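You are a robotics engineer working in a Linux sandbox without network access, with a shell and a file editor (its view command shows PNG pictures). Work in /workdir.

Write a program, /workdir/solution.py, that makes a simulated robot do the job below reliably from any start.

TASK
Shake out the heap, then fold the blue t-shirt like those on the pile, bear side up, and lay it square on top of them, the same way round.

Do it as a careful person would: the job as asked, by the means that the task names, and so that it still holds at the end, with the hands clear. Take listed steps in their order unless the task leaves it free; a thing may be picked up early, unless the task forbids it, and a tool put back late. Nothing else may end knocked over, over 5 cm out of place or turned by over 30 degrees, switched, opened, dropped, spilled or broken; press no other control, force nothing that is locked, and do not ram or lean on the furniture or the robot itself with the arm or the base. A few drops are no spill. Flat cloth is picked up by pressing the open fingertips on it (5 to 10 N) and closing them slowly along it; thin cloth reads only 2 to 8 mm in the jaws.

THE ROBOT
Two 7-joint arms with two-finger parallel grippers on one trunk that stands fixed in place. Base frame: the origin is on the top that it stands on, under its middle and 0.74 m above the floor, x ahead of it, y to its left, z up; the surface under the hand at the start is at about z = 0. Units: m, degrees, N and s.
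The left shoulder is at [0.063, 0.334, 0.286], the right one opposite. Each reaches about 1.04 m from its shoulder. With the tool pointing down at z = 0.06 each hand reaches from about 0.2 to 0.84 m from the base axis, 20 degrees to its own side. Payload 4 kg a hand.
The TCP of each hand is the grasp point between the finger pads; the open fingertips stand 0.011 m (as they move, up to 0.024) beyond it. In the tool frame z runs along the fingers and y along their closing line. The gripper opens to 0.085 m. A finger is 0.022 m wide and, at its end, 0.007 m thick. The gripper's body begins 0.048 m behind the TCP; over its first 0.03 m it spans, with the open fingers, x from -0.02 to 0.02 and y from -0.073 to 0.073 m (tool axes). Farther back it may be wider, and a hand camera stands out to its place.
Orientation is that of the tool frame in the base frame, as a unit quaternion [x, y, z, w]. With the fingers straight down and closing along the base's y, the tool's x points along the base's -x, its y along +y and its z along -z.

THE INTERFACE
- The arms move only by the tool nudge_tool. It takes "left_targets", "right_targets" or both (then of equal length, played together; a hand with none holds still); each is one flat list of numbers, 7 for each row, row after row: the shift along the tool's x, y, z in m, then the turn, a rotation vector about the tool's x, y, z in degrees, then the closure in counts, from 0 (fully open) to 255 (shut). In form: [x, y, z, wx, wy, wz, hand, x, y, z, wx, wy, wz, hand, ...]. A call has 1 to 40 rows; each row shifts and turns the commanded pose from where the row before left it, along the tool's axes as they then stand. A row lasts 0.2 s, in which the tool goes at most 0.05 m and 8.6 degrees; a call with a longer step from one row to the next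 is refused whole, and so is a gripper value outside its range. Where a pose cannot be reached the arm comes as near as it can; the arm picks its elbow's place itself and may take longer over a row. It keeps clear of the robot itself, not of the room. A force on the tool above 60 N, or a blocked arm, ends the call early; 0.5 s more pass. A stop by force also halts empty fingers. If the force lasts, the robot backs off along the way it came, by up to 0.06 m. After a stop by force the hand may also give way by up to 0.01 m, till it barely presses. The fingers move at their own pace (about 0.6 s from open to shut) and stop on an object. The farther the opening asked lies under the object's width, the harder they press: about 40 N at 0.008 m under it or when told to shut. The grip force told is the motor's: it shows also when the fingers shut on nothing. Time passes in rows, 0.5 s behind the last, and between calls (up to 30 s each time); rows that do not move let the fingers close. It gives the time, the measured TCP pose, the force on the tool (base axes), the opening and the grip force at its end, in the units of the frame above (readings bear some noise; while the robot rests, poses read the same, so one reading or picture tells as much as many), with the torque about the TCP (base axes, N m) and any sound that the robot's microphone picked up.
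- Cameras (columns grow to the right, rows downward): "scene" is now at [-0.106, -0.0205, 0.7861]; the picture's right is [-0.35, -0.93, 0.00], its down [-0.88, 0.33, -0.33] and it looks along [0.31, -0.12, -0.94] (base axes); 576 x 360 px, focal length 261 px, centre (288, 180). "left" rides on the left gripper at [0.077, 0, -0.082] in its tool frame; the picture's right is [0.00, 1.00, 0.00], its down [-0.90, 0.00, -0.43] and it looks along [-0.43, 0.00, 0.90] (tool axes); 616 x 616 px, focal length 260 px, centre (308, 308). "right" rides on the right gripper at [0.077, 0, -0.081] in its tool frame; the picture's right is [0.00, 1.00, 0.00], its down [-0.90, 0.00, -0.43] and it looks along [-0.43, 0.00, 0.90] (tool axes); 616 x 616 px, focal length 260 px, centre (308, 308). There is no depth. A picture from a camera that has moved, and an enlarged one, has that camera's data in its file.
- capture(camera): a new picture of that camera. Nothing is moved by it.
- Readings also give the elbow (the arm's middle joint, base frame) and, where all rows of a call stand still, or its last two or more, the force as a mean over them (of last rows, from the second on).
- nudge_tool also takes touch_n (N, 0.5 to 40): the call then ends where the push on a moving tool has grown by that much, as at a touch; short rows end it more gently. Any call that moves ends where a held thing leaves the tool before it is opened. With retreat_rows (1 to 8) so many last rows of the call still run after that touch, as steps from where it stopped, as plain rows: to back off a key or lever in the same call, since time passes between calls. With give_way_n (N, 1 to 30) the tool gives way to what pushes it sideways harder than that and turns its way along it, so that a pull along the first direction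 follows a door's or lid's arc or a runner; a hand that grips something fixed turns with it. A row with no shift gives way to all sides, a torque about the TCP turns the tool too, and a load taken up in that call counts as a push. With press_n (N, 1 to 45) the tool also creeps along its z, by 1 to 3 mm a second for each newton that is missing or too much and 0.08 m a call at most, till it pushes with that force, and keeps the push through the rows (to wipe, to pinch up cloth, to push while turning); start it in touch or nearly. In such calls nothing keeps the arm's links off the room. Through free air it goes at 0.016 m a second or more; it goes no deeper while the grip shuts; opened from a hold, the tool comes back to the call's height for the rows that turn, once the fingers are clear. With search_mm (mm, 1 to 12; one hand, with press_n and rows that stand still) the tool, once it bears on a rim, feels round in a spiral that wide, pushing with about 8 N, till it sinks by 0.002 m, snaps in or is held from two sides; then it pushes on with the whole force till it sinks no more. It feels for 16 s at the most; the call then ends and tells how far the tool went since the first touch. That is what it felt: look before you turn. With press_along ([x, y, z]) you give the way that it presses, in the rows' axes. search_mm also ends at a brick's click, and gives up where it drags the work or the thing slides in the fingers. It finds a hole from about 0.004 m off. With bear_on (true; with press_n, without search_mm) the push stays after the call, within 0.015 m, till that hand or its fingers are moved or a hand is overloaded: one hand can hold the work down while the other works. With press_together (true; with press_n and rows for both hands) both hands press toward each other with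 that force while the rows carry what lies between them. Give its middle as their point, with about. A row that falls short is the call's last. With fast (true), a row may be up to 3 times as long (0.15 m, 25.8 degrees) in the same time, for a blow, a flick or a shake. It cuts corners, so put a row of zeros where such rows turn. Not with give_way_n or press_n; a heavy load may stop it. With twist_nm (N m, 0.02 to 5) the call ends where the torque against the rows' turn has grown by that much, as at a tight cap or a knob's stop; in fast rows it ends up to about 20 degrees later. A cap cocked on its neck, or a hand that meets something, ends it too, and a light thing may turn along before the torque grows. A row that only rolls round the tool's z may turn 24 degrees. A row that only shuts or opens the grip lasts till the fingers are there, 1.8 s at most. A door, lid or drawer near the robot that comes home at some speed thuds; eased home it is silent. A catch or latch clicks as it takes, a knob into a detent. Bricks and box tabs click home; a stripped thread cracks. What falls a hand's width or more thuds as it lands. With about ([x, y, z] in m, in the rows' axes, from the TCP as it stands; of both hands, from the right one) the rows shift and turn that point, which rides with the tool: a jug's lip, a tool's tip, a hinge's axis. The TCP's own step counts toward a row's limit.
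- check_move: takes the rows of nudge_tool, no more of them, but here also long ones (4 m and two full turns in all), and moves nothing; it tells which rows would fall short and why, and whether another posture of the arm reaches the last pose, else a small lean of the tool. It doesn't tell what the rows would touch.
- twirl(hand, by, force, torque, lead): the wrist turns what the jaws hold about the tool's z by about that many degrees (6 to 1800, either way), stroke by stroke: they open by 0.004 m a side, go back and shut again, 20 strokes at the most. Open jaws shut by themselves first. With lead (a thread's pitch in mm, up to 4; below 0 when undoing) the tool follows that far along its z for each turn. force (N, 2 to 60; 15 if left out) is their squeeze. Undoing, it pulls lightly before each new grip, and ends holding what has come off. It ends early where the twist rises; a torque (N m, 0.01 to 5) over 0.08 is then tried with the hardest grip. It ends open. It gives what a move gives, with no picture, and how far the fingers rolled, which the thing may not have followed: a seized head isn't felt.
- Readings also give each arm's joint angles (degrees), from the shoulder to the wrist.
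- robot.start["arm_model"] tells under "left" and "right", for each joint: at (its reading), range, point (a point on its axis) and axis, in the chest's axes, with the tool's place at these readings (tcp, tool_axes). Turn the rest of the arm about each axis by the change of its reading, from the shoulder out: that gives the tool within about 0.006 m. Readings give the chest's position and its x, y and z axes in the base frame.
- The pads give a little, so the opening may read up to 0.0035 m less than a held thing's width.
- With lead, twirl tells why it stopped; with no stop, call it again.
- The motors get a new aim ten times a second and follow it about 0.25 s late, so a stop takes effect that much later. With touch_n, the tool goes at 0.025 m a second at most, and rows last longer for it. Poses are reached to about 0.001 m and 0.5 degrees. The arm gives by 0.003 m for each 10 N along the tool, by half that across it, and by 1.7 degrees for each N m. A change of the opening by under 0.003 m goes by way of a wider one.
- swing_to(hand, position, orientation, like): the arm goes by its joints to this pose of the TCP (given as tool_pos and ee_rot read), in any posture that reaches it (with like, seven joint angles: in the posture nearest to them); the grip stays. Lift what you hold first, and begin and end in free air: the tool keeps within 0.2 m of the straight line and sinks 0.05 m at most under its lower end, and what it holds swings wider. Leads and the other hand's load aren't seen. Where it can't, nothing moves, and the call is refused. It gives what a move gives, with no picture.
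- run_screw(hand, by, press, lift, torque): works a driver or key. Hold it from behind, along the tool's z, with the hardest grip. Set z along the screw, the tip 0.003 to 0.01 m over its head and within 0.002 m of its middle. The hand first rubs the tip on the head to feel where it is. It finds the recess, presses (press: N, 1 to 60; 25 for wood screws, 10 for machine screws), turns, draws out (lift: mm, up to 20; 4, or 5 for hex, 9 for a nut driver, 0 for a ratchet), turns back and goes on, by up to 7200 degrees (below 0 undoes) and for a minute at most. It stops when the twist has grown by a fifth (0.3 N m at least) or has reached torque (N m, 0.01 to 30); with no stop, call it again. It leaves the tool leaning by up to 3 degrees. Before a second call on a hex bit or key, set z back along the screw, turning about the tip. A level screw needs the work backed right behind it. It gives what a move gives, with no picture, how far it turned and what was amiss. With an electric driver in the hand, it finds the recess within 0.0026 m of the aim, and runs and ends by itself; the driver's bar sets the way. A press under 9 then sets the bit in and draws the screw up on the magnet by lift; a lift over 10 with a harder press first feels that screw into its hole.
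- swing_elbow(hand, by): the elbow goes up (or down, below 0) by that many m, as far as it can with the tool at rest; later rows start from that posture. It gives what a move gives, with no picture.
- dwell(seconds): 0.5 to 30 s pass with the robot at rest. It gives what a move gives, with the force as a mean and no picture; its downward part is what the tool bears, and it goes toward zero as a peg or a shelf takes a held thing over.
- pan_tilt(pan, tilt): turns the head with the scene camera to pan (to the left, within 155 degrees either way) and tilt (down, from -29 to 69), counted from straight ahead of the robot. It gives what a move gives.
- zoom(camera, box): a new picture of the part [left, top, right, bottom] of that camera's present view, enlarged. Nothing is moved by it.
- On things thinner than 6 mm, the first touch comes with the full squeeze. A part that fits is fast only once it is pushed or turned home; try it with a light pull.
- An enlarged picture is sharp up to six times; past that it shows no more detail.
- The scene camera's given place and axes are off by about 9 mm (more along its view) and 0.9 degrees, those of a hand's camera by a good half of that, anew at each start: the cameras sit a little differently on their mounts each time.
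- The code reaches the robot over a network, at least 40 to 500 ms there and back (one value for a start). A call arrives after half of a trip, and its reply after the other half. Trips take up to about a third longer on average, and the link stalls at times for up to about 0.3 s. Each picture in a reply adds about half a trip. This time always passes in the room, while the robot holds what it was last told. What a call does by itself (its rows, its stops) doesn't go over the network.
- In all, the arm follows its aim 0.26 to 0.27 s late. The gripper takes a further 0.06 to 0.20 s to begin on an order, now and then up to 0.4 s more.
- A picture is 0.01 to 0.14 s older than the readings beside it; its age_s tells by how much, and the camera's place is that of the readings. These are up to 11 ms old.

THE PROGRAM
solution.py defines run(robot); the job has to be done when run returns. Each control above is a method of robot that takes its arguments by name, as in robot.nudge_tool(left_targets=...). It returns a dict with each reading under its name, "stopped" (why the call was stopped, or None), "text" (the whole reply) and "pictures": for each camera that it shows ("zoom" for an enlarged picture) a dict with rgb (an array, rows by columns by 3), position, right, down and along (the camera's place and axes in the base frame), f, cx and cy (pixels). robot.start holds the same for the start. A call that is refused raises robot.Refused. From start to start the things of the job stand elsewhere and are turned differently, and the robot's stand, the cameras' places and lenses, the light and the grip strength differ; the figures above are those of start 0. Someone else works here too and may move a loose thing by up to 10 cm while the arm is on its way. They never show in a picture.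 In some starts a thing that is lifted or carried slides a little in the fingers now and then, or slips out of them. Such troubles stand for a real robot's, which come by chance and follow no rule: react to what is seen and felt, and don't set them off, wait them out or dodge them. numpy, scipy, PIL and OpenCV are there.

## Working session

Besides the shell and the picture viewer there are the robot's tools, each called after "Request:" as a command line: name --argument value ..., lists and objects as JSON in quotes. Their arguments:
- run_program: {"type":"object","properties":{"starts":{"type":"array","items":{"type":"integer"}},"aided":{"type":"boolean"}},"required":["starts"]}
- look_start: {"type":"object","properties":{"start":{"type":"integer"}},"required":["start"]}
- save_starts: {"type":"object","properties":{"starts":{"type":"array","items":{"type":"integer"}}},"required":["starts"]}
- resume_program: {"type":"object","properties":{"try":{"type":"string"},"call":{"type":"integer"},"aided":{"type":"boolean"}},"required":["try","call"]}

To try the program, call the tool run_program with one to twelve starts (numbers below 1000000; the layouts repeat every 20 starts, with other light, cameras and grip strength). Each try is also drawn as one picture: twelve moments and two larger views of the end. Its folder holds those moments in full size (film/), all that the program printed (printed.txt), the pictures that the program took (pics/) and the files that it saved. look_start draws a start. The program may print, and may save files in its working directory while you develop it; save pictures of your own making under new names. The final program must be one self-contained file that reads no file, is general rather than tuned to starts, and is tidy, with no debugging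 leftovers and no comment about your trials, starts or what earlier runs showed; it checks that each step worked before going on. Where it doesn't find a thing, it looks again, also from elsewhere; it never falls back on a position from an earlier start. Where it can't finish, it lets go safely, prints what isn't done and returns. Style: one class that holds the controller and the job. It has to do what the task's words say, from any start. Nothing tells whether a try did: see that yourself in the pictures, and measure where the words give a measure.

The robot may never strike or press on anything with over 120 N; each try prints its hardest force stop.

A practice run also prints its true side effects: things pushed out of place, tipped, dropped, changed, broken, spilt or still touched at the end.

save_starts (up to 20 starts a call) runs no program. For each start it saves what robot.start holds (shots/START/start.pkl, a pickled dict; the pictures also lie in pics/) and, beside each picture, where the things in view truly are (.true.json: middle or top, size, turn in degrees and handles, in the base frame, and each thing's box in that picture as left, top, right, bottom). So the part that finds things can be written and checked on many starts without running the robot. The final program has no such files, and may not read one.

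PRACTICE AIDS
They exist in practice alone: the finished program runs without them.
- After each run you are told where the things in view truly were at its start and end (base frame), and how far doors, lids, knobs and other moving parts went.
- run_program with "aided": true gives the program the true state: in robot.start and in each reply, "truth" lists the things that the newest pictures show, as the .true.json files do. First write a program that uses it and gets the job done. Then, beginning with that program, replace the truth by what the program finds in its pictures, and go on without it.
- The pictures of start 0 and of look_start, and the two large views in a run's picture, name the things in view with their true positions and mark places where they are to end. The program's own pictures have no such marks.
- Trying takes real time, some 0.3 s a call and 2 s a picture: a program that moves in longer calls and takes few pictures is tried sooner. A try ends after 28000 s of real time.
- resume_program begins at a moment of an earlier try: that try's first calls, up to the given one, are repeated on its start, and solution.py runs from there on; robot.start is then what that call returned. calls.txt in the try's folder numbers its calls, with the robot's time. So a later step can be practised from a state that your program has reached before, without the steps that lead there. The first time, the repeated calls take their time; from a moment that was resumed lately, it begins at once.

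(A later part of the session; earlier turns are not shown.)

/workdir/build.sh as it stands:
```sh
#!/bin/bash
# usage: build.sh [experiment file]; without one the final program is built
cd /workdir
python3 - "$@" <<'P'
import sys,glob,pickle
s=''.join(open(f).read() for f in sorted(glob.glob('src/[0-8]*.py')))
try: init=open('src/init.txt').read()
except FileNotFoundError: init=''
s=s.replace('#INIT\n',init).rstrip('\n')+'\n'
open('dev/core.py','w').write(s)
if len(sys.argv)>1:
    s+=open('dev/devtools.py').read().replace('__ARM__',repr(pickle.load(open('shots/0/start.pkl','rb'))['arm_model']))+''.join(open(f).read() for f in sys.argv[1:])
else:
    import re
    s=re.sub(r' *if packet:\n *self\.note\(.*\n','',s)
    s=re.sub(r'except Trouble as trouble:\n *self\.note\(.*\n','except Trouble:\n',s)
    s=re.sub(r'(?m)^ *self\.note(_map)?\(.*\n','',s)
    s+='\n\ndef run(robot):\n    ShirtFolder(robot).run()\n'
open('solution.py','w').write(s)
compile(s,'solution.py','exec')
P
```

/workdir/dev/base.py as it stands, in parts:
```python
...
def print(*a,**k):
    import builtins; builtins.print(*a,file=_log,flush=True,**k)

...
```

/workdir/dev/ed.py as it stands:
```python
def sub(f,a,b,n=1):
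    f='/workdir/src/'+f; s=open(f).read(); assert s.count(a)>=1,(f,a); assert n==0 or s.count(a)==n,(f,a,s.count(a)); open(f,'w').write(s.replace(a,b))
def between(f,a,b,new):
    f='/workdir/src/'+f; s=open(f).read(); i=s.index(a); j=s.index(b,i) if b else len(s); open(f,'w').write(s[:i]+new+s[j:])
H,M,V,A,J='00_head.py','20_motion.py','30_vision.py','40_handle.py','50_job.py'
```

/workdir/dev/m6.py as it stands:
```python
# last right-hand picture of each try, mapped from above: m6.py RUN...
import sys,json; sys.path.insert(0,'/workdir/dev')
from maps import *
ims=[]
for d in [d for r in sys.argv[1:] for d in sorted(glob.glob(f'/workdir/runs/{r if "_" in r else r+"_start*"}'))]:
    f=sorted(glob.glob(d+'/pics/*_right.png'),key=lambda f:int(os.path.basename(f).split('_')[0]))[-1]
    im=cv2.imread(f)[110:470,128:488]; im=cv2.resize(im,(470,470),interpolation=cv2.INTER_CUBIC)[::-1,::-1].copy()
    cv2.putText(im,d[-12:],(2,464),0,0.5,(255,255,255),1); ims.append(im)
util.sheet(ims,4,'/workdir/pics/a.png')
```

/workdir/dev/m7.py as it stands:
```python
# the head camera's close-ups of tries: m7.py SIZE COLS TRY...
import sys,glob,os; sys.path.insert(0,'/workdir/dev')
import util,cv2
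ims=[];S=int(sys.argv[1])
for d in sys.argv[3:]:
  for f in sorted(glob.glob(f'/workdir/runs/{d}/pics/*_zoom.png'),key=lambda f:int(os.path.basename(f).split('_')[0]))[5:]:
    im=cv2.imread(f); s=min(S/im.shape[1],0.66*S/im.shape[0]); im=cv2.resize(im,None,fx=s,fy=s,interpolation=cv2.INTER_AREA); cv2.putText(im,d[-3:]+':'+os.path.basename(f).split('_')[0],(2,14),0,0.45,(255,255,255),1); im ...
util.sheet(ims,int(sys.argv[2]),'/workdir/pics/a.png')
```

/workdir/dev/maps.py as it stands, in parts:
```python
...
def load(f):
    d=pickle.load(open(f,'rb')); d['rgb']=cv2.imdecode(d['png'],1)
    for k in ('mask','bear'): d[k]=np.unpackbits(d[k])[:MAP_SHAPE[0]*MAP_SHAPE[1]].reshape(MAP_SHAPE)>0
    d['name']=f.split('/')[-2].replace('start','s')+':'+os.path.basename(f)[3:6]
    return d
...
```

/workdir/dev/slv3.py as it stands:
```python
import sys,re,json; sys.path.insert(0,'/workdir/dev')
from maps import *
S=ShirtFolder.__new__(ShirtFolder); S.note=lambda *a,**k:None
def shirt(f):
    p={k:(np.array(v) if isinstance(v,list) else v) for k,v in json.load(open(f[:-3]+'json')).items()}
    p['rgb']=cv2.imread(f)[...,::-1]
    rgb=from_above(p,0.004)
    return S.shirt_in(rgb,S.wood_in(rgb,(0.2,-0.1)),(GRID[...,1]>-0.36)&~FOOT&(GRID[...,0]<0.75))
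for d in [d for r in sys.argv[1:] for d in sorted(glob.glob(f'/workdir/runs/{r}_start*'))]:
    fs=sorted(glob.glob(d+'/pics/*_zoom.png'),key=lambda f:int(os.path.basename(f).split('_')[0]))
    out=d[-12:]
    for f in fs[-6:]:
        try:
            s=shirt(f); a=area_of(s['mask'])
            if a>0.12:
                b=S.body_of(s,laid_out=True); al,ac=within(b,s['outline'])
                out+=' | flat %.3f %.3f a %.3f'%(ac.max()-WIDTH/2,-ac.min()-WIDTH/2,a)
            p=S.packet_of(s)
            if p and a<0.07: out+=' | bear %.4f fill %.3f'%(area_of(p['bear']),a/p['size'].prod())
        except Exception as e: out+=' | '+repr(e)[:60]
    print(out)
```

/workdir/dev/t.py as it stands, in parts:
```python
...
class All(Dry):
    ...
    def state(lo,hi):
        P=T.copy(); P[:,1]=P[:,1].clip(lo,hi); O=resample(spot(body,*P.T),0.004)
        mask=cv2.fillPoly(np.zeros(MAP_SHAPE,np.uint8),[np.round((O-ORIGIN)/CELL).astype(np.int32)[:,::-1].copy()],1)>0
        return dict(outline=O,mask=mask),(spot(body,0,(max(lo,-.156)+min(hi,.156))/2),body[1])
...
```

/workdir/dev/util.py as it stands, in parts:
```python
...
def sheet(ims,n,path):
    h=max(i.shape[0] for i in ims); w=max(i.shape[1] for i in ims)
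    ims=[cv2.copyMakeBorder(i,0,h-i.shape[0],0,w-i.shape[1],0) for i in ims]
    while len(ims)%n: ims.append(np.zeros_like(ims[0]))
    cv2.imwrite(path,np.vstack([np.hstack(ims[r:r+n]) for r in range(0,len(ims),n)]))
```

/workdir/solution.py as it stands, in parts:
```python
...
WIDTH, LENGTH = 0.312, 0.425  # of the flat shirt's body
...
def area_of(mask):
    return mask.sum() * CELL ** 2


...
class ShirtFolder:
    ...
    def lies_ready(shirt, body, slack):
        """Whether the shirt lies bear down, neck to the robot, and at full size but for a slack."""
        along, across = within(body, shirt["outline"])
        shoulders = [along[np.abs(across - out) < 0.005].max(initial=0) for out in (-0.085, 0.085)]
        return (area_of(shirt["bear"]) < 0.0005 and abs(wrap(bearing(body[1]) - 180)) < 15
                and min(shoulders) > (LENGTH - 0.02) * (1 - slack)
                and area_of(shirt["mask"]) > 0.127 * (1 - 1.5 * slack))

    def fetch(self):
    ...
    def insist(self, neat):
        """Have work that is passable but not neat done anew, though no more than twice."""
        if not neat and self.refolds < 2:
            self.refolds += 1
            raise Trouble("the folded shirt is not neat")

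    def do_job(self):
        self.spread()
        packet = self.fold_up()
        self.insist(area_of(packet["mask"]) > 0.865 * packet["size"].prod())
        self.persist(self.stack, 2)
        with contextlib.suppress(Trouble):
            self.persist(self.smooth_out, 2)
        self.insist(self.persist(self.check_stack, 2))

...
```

```bash
cd /workdir && sed -i "s/^S=ShirtFolder.*/sys.path.insert(0,'\/workdir'); import solution; S=solution.ShirtFolder.__new__(solution.ShirtFolder)/; s/repr(e)\[:60\]/repr(e)[:14]/" dev/slv3.py && timeout 200 python3 -B dev/slv3.py 042 025
```

```text
042_start300 | flat 0.046 0.040 a 0.132 | bear 0.0081 fill 0.889 | bear 0.0081 fill 0.889
042_start301 | flat 0.033 0.016 a 0.122 | flat 0.033 0.016 a 0.122 | bear 0.0063 fill 0.879 | bear 0.0063 fill 0.880
042_start302 | flat 0.028 0.029 a 0.135 | flat 0.028 0.029 a 0.135 | bear 0.0083 fill 0.882 | bear 0.0083 fill 0.881
042_start303 | flat 0.092 0.028 a 0.137 | flat 0.093 0.027 a 0.137
042_start304 | flat 0.049 0.024 a 0.127 | flat 0.049 0.024 a 0.127 | bear 0.0087 fill 0.904 | bear 0.0088 fill 0.903
042_start305 | flat 0.039 0.015 a 0.132 | flat 0.039 0.015 a 0.132 | bear 0.0084 fill 0.886 | bear 0.0084 fill 0.887
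042_start306 | flat 0.030 0.047 a 0.145 | flat 0.030 0.048 a 0.145 | bear 0.0069 fill 0.906 | bear 0.0069 fill 0.905
042_start307 | flat 0.044 0.041 a 0.137 | flat 0.044 0.041 a 0.137 | bear 0.0087 fill 0.943 | bear 0.0087 fill 0.951
042_start308 | flat 0.023 0.078 a 0.137 | flat 0.024 0.077 a 0.137 | bear 0.0074 fill 0.897 | bear 0.0074 fill 0.897
042_start309 | flat 0.004 0.051 a 0.131 | flat 0.004 0.051 a 0.131 | bear 0.0049 fill 0.876 | bear 0.0049 fill 0.877
042_start310 | flat 0.049 0.018 a 0.134 | flat 0.049 0.018 a 0.134 | bear 0.0083 fill 0.893 | bear 0.0083 fill 0.885
042_start311 | flat 0.042 0.049 a 0.135 | flat 0.042 0.048 a 0.135 | bear 0.0075 fill 0.908 | bear 0.0075 fill 0.907
025_start200 | flat 0.046 0.026 a 0.133 | flat 0.046 0.026 a 0.133 | bear 0.0076 fill 0.909 | bear 0.0076 fill 0.901
025_start201 | flat 0.047 0.034 a 0.137 | flat 0.047 0.035 a 0.137 | bear 0.0087 fill 0.916 | bear 0.0087 fill 0.915
025_start202 | flat 0.053 0.063 a 0.142 | flat 0.053 0.063 a 0.142 | bear 0.0087 fill 0.891 | bear 0.0087 fill 0.892
025_start203 | flat 0.031 0.036 a 0.138 | flat 0.031 0.036 a 0.138 | bear 0.0076 fill 0.901 | bear 0.0076 fill 0.901
025_start204 | flat 0.024 0.032 a 0.131 | flat 0.023 0.033 a 0.131 | bear 0.0081 fill 0.911 | bear 0.0081 fill 0.910
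025_start205 | flat 0.084 0.029 a 0.138 | flat 0.085 0.028 a 0.138 | bear 0.0082 fill 0.916 | bear 0.0081 fill 0.916
025_start206 | flat 0.083 0.039 a 0.138 | flat 0.082 0.040 a 0.138 | bear 0.0085 fill 0.906 | bear 0.0085 fill 0.905
025_start207 | flat 0.046 0.048 a 0.136 | flat 0.046 0.048 a 0.136 | bear 0.0084 fill 0.888 | bear 0.0085 fill 0.888
025_start208 | flat 0.049 0.054 a 0.142 | flat 0.049 0.054 a 0.142 | bear 0.0087 fill 0.929 | bear 0.0087 fill 0.930
025_start209 | flat 0.046 0.038 a 0.132 | flat 0.047 0.037 a 0.132 | bear 0.0074 fill 0.942 | bear 0.0074 fill 0.943
025_start210 | flat 0.028 0.043 a 0.132 | flat 0.029 0.043 a 0.132 | bear 0.0079 fill 0.907 | bear 0.0079 fill 0.907
025_start211 | flat 0.092 0.077 a 0.146 | flat 0.092 0.077 a 0.146 | bear 0.0090 fill 0.924 | bear 0.0090 fill 0.923
```

```bash
cd /workdir && cp -r src /tmp/src_042 && python3 -B - <<'E'
import sys; sys.path.insert(0,'dev')
from ed import *
sub(J,'''        """Whether the shirt lies bear down, neck to the robot, and at full size but for a slack."""
''','''        """Whether the shirt lies bear down, neck to the robot, and at full size but for a slack.

        Both sleeves have to show, since one that lies underneath would end up over the bear.
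        """
''')
sub(J,'''                and min(shoulders) > (LENGTH - 0.02) * (1 - slack)
''','''                and min(shoulders) > (LENGTH - 0.02) * (1 - slack)
                and min(across.max(), -across.min()) > (WIDTH / 2 + 0.012) * (1 - slack)
''')
sub(J,'''        self.insist(area_of(packet["mask"]) > 0.865 * packet["size"].prod())
''','''        self.insist(area_of(packet["mask"]) > 0.865 * packet["size"].prod()
                    and area_of(packet["bear"]) > 0.0057)
''')
E
./build.sh && diff /tmp/final_042.py solution.py; python3 dev/m7.py 150 13 042_start300; cp pics/a.png pics/b.png; python3 dev/m7.py 176 11 042_start308
```

```text
1126c1126,1129
<         """Whether the shirt lies bear down, neck to the robot, and at full size but for a slack."""
---
>         """Whether the shirt lies bear down, neck to the robot, and at full size but for a slack.
> 
>         Both sleeves have to show, since one that lies underneath would end up over the bear.
>         """
1130a1134
>                 and min(across.max(), -across.min()) > (WIDTH / 2 + 0.012) * (1 - slack)
1370c1374,1375
<         self.insist(area_of(packet["mask"]) > 0.865 * packet["size"].prod())
---
>         self.insist(area_of(packet["mask"]) > 0.865 * packet["size"].prod()
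>                     and area_of(packet["bear"]) > 0.0057)
```

View /workdir/pics/b.png

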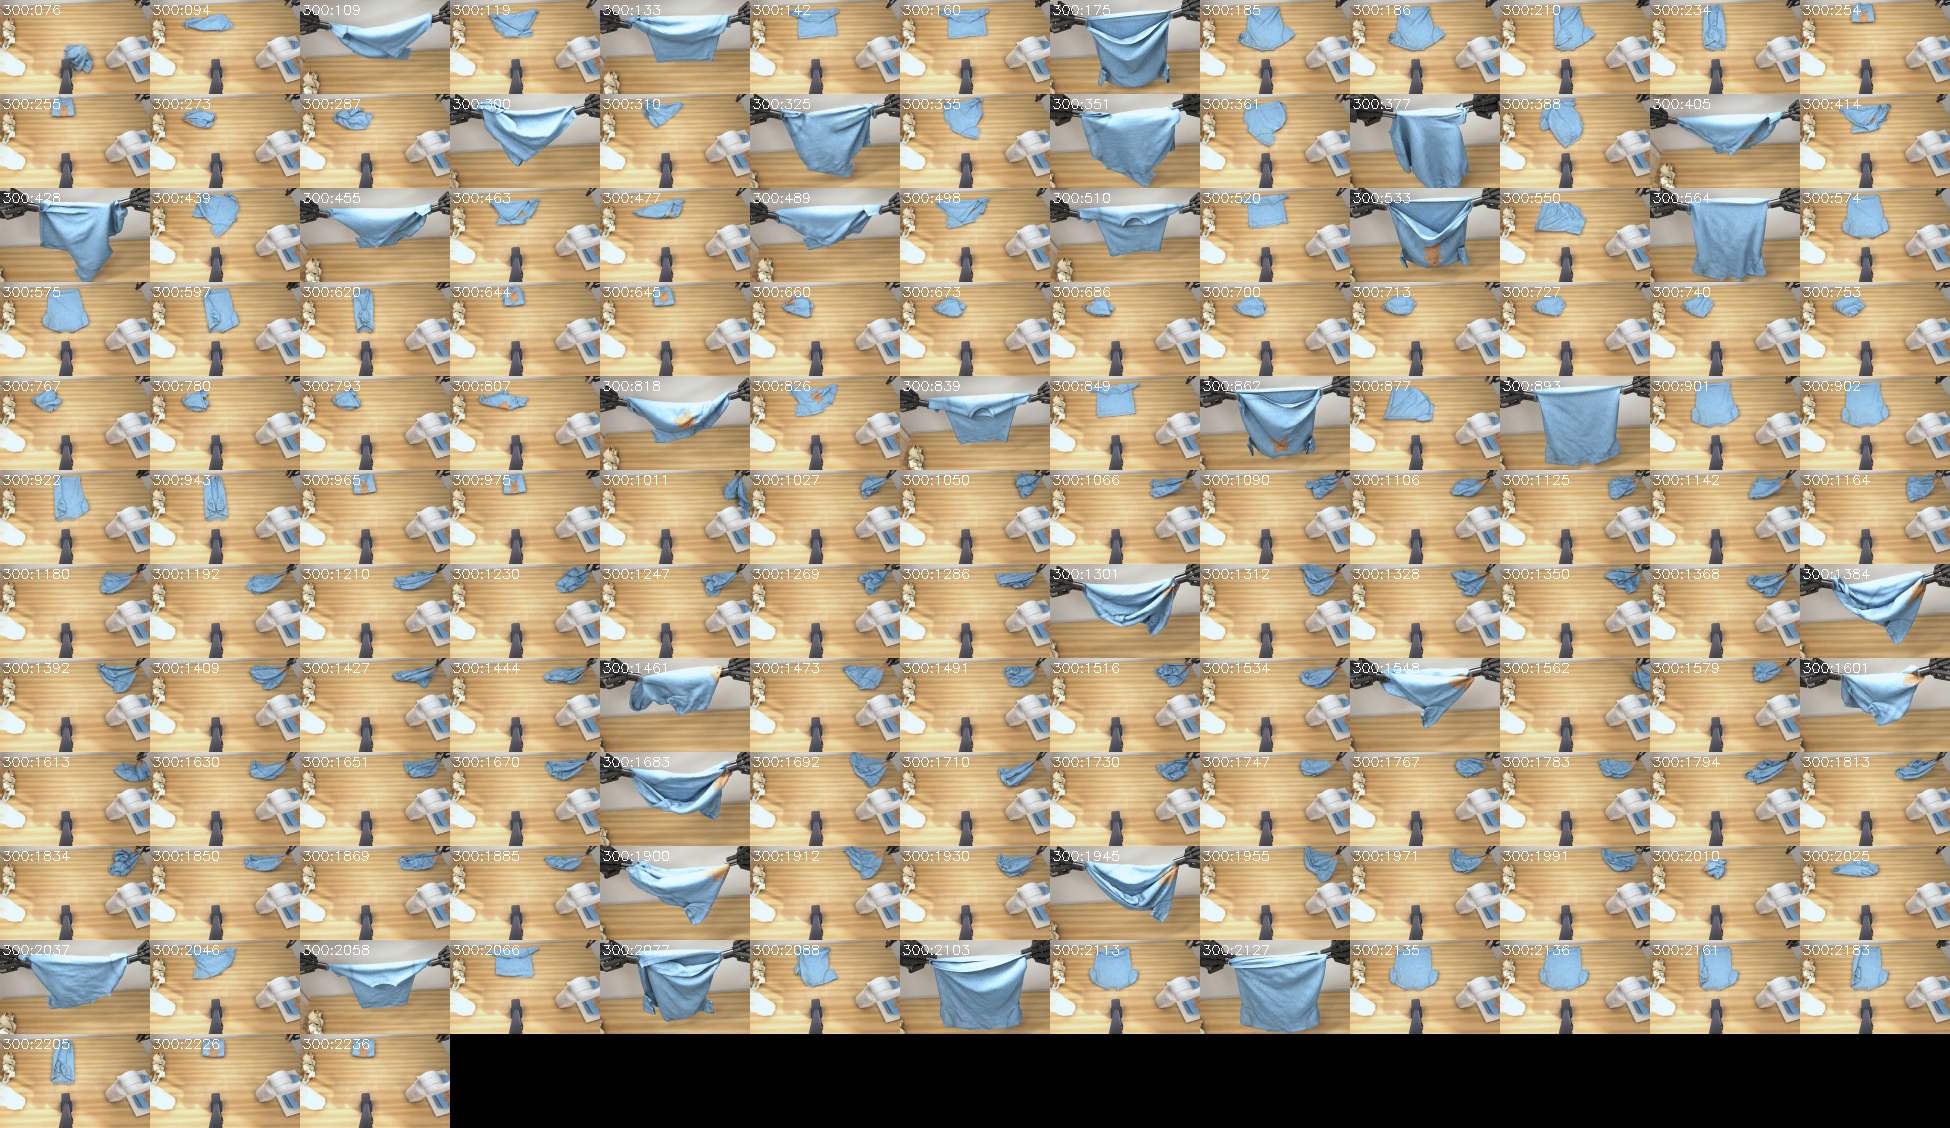

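View /workdir/pics/a.png

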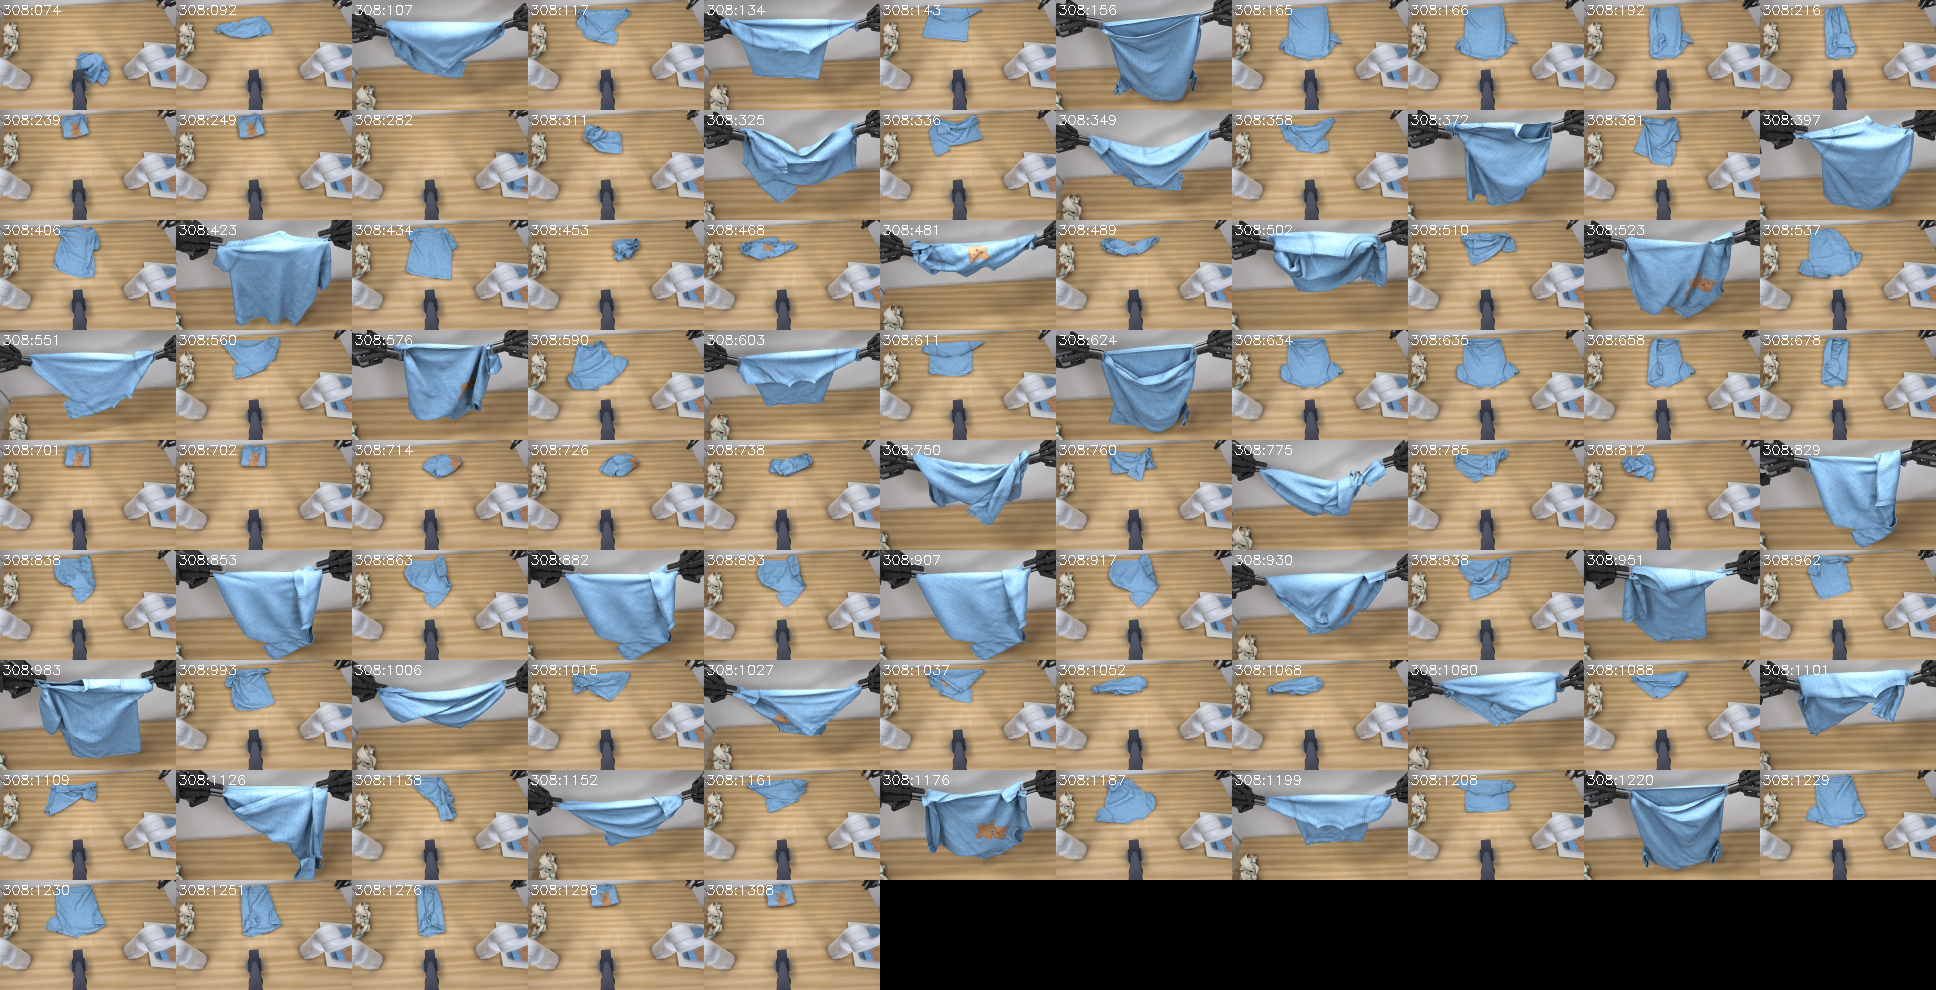

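```bash
cd /workdir && ls runs/042_start300/pics | grep _right.png | sort -n | head -12 | tr '\n' ' '; python3 -B - <<'E'
import sys,glob,os,cv2; sys.path.insert(0,'dev')
import util
fs=sorted(glob.glob('runs/042_start300/pics/*_right.png'),key=lambda f:int(os.path.basename(f).split('_')[0]))
fs=[f for f in fs if int(os.path.basename(f).split('_')[0])>975][:4]+['runs/042_start300/pics/%d_zoom.png'%k for k in (1301,1991)]
util.sheet([cv2.resize(cv2.imread(f),(560,560) if 'right' in f else (560,350)) for f in fs],3,'pics/a.png')
E
sed -n '945,985p' runs/042_start300/calls.txt | tr '\n' ';'
```

```text
000_right.png 062_right.png 067_right.png 970_right.png 1004_right.png 1008_right.png 1014_right.png 1053_right.png 1093_right.png 1128_right.png 1167_right.png 1195_right.png 945 2352.6 s nudge_tool;946 2352.8 s capture;947 2354.3 s nudge_tool;948 2358.2 s swing_to;949 2360.1 s swing_to;950 2361.2 s swing_elbow;951 2363.0 s nudge_tool;952 2366.0 s nudge_tool;953 2373.1 s nudge_tool;954 2374.9 s nudge_tool;955 2376.4 s nudge_tool;956 2378.9 s swing_to;957 2381.6 s swing_to;958 2382.9 s swing_to;959 2383.1 s zoom;960 2390.7 s swing_to;961 2391.9 s swing_elbow;962 2394.0 s swing_to;963 2396.5 s swing_to;964 2398.3 s swing_to;965 2400.8 s swing_to;966 2403.5 s swing_to;967 2405.2 s nudge_tool;968 2408.9 s nudge_tool;969 2411.1 s nudge_tool;970 2419.2 s nudge_tool;971 2422.0 s nudge_tool;972 2423.4 s nudge_tool;973 2426.2 s swing_to;974 2427.8 s swing_to;975 2430.4 s swing_to;976 2432.9 s swing_to;977 2435.5 s swing_to;978 2436.7 s swing_to;979 2438.7 s swing_to;980 2440.9 s swing_to;981 2441.1 s zoom;982 2444.4 s swing_to;983 2446.3 s nudge_tool;984 2446.6 s capture;985 2448.7 s nudge_tool;
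```

View /workdir/pics/a.png

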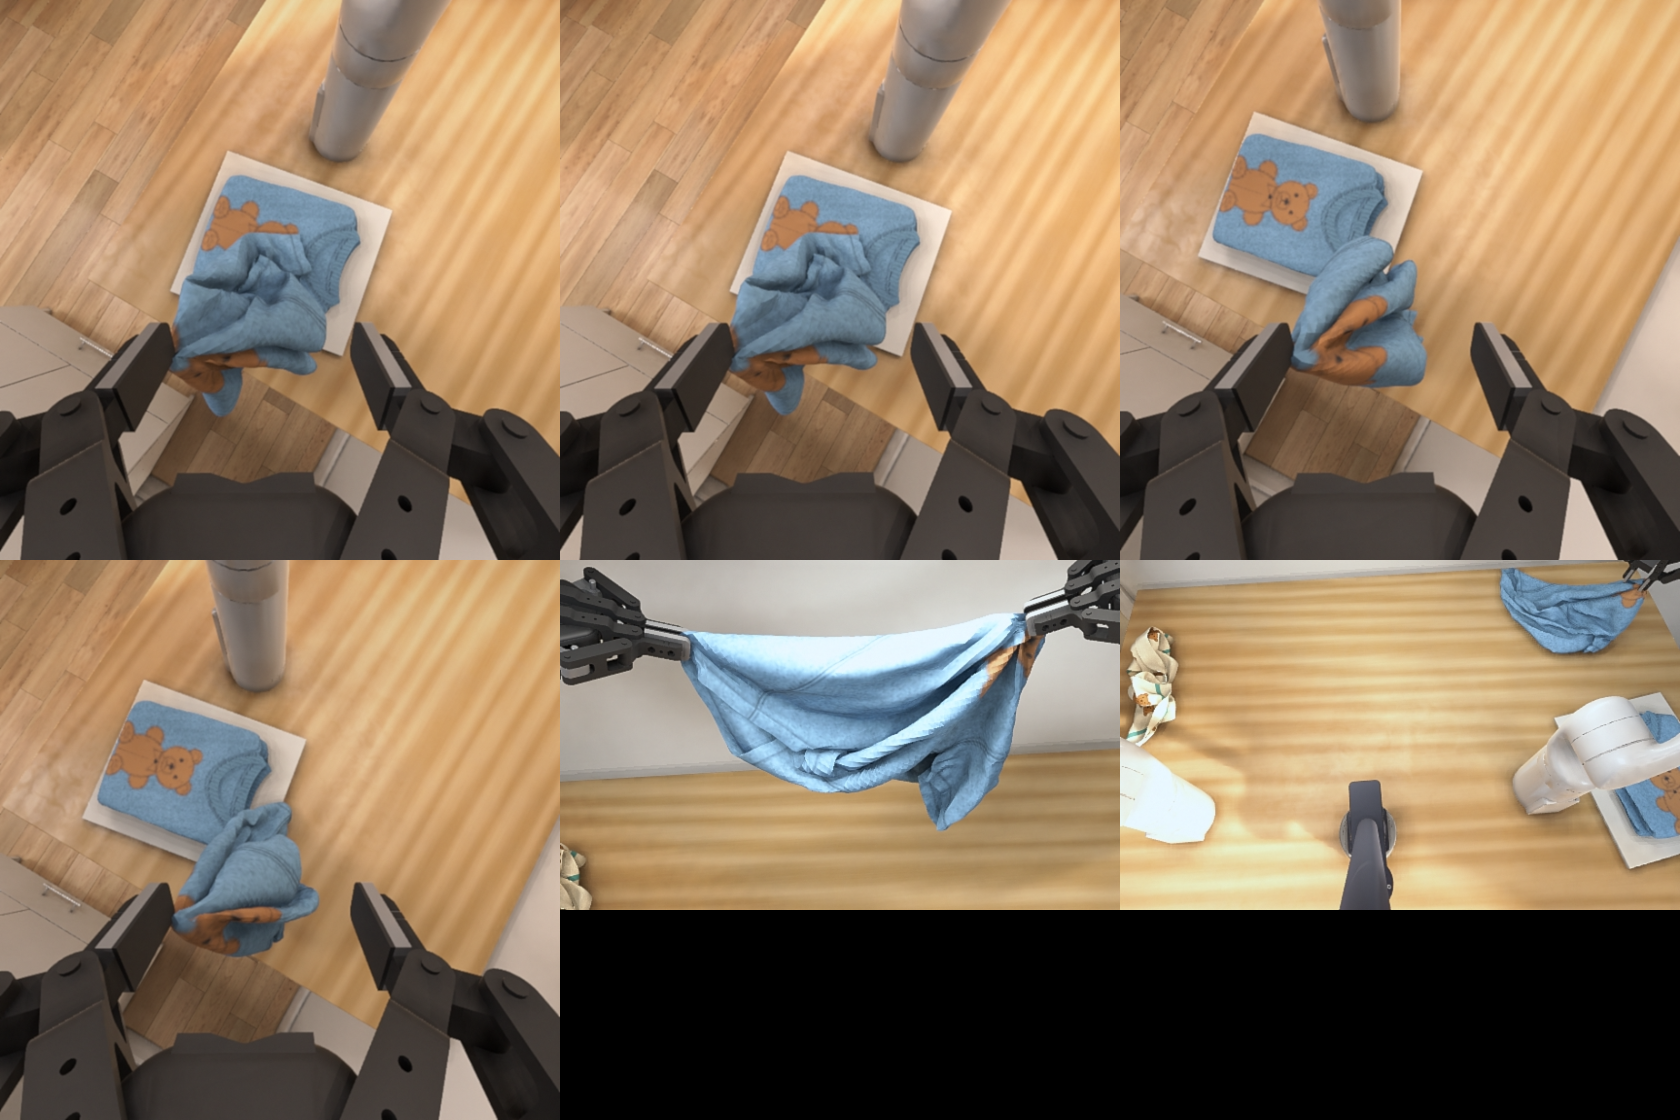

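```bash
cd /workdir && ./build.sh && cp solution.py /tmp/final_043.py && cat >> solution.py <<'E'


class OutOfTime(Exception):
    """The time for the job is up."""


class TimedFolder(ShirtFolder):
    def call(self, name, **arguments):
        import time
        self.began = getattr(self, "began", None) or time.time()
        if time.time() - self.began > 78 * 60 or self.state["t"] > 1900:
            raise OutOfTime
        reply = super().call(name, **arguments)
        if reply.get("stopped"):
            print(reply.get("t"), name, reply["stopped"])
        return reply


def run(robot):
    try:
        TimedFolder(robot).run()
    except OutOfTime:
        print("The job is not done: the time is up.")
E
python3 -B -c "
import pickle,glob,solution
s=pickle.load(open(glob.glob('shots/*/start.pkl')[0],'rb')); print(s['t'])
class R:
    start=s; Refused=KeyError
    def dwell(self,**k): return dict(t=1,stopped=None)
print(solution.TimedFolder(R()).call('dwell',seconds=1))"
```

```text
0.0
{'t': 1, 'stopped': None}
```

Request:
run_program --starts '[312,313]'

```text
start 312: the program ran to its end; ended at 605 s after 286 calls; force stops 0; side effects: none; picture: runs/043_start312/film.png
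truly, at the start (base frame, m): blue t-shirt middle [0.041, -0.137, 0.032], its own corners (two of the hem, then the upper outer ends) [[0.046, -0.216, 0.001], [0.036, -0.144, 0.001], [0.139, -0.088, 0.001], [-0.036, -0.192, 0.001]], the middle of its top edge [0.063, -0.053, 0.005], 21% lying open; folded blue t-shirt middle [-0.001, -0.572, 0.04], turned -91.0 degrees
truly, at the end (base frame, m): blue t-shirt middle [0.008, -0.574, 0.064], its own corners (two of the hem, then the upper outer ends) [[0.099, -0.539, 0.072], [0.106, -0.598, 0.059], [-0.001, -0.6, 0.063], [-0.026, -0.496, 0.052]], the middle of its top edge [0.119, -0.566, 0.064], 28% lying open; guest towel middle [0.297, 0.399, 0.023], its own corners [[0.422, 0.428, 0.001], [0.309, 0.441, 0.004], [0.151, 0.456, 0.003], [0.284, 0.357, 0.017]], 18% lying open; folded blue t-shirt middle [-0.001, -0.572, 0.04], turned -91.0 degrees; folded blue t-shirt middle [0.009, -0.57, 0.019], turned -94.0 degrees; stacking board middle [0.004, -0.568, 0.005], turned -92.0 degrees

start 313: the program ran to its end; ended at 601 s after 263 calls; force stops 0; side effects: none; picture: runs/043_start313/film.png
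truly, at the start (base frame, m): blue t-shirt middle [0.041, -0.137, 0.032], its own corners (two of the hem, then the upper outer ends) [[0.045, -0.216, 0.001], [0.036, -0.144, 0.001], [0.139, -0.088, 0.001], [-0.036, -0.192, 0.001]], the middle of its top edge [0.063, -0.053, 0.005], 21% lying open
truly, at the end (base frame, m): blue t-shirt middle [0.069, -0.545, 0.066], its own corners (two of the hem, then the upper outer ends) [[0.135, -0.529, 0.069], [0.16, -0.564, 0.056], [0.054, -0.58, 0.061], [0.049, -0.506, 0.061]], the middle of its top edge [0.174, -0.526, 0.067], 28% lying open; guest towel middle [0.297, 0.399, 0.023], its own corners [[0.422, 0.428, 0.001], [0.309, 0.44, 0.004], [0.151, 0.456, 0.003], [0.284, 0.356, 0.017]], 18% lying open; folded blue t-shirt middle [0.074, -0.551, 0.04], turned -76.0 degrees; folded blue t-shirt middle [0.084, -0.539, 0.019], turned -78.0 degrees; stacking board middle [0.078, -0.546, 0.005], turned -77.0 degrees
```

```bash
cd /workdir && cp /tmp/final_043.py solution.py && cat runs/043_start31[23]/printed.txt; python3 dev/m7.py 230 8 043_start312 043_start313; cp pics/a.png pics/b.png; python3 dev/m6.py 043
```

```text
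(no output)
```

View /workdir/pics/a.png

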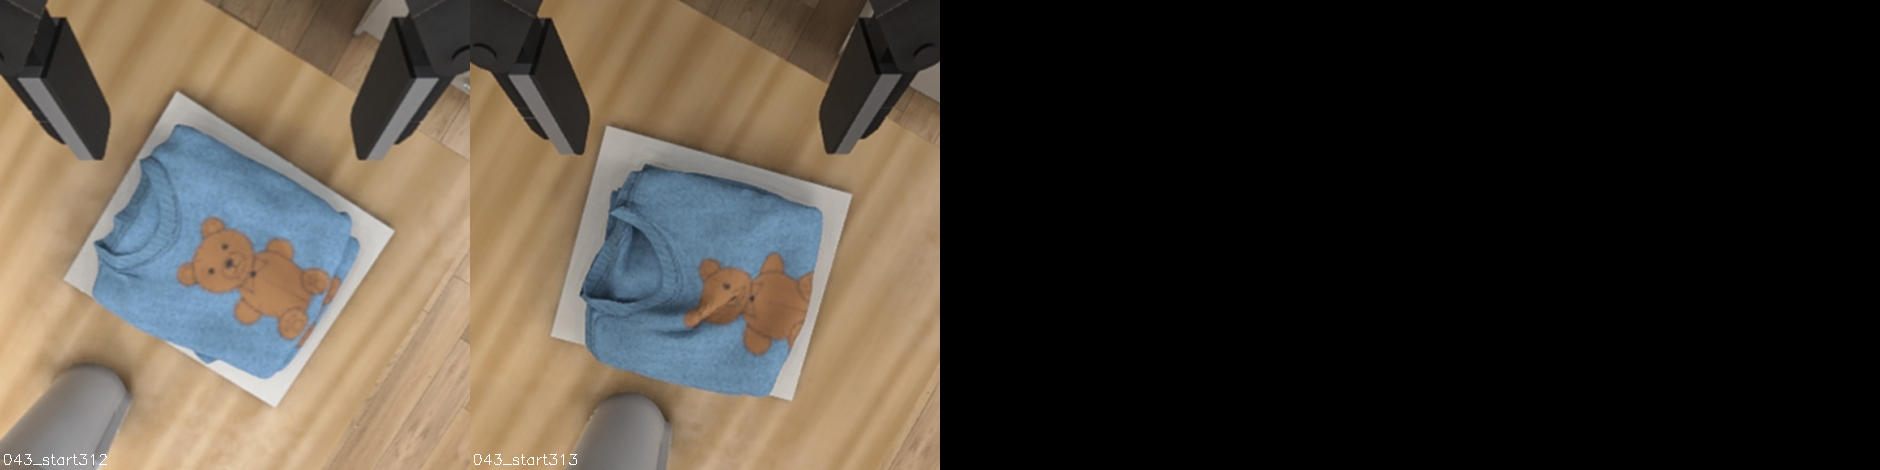

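View /workdir/pics/b.png

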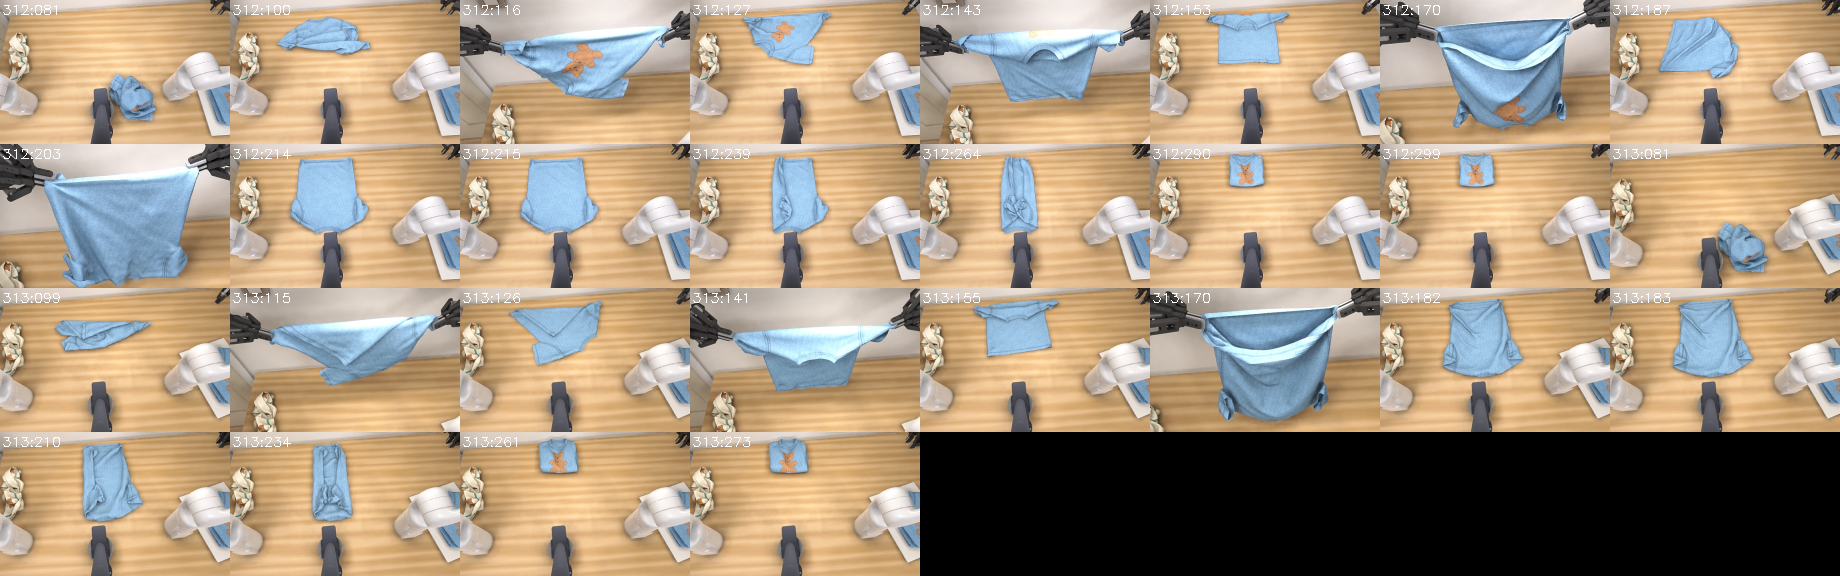

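```bash
cd /workdir && ./build.sh && cmp solution.py /tmp/final_043.py && tail -4 solution.py && grep -c "self.note\|Timed\|truth\|open(" solution.py
```

```text
def run(robot):
    ShirtFolder(robot).run()
0
```

Request:
run_program --starts '[314]'

```text
start 314: the program ran to its end; ended at 489 s after 229 calls; force stops 0; side effects: none; picture: runs/044_start314/film.png
truly, at the start (base frame, m): blue t-shirt middle [0.159, -0.043, 0.032], its own corners (two of the hem, then the upper outer ends) [[0.155, 0.036, 0.001], [0.164, -0.036, 0.001], [0.061, -0.092, 0.001], [0.236, 0.012, 0.001]], the middle of its top edge [0.137, -0.127, 0.005], 20% lying open; folded blue t-shirt middle [0.194, -0.525, 0.04], turned -91.0 degrees; folded blue t-shirt middle [0.204, -0.523, 0.019], turned -94.0 degrees; stacking board middle [0.199, -0.52, 0.005], turned -93.0 degrees
truly, at the end (base frame, m): blue t-shirt middle [0.186, -0.527, 0.066], its own corners (two of the hem, then the upper outer ends) [[0.268, -0.487, 0.055], [0.265, -0.575, 0.064], [0.135, -0.583, 0.06], [0.201, -0.535, 0.055]], the middle of its top edge [0.303, -0.537, 0.055], 27% lying open; guest towel middle [0.397, 0.499, 0.023], its own corners [[0.522, 0.528, 0.001], [0.409, 0.541, 0.004], [0.251, 0.556, 0.003], [0.384, 0.457, 0.017]], 18% lying open; folded blue t-shirt middle [0.193, -0.525, 0.04], turned -91.0 degrees; folded blue t-shirt middle [0.204, -0.523, 0.019], turned -94.0 degrees; stacking board middle [0.199, -0.52, 0.005], turned -93.0 degrees
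```

```bash
cd /workdir && cmp solution.py runs/044_start314/solution.py && echo same; cat runs/044_start314/printed.txt; python3 dev/m7.py 176 11 042_start301 042_start310 044_start314
```

```text
same
```

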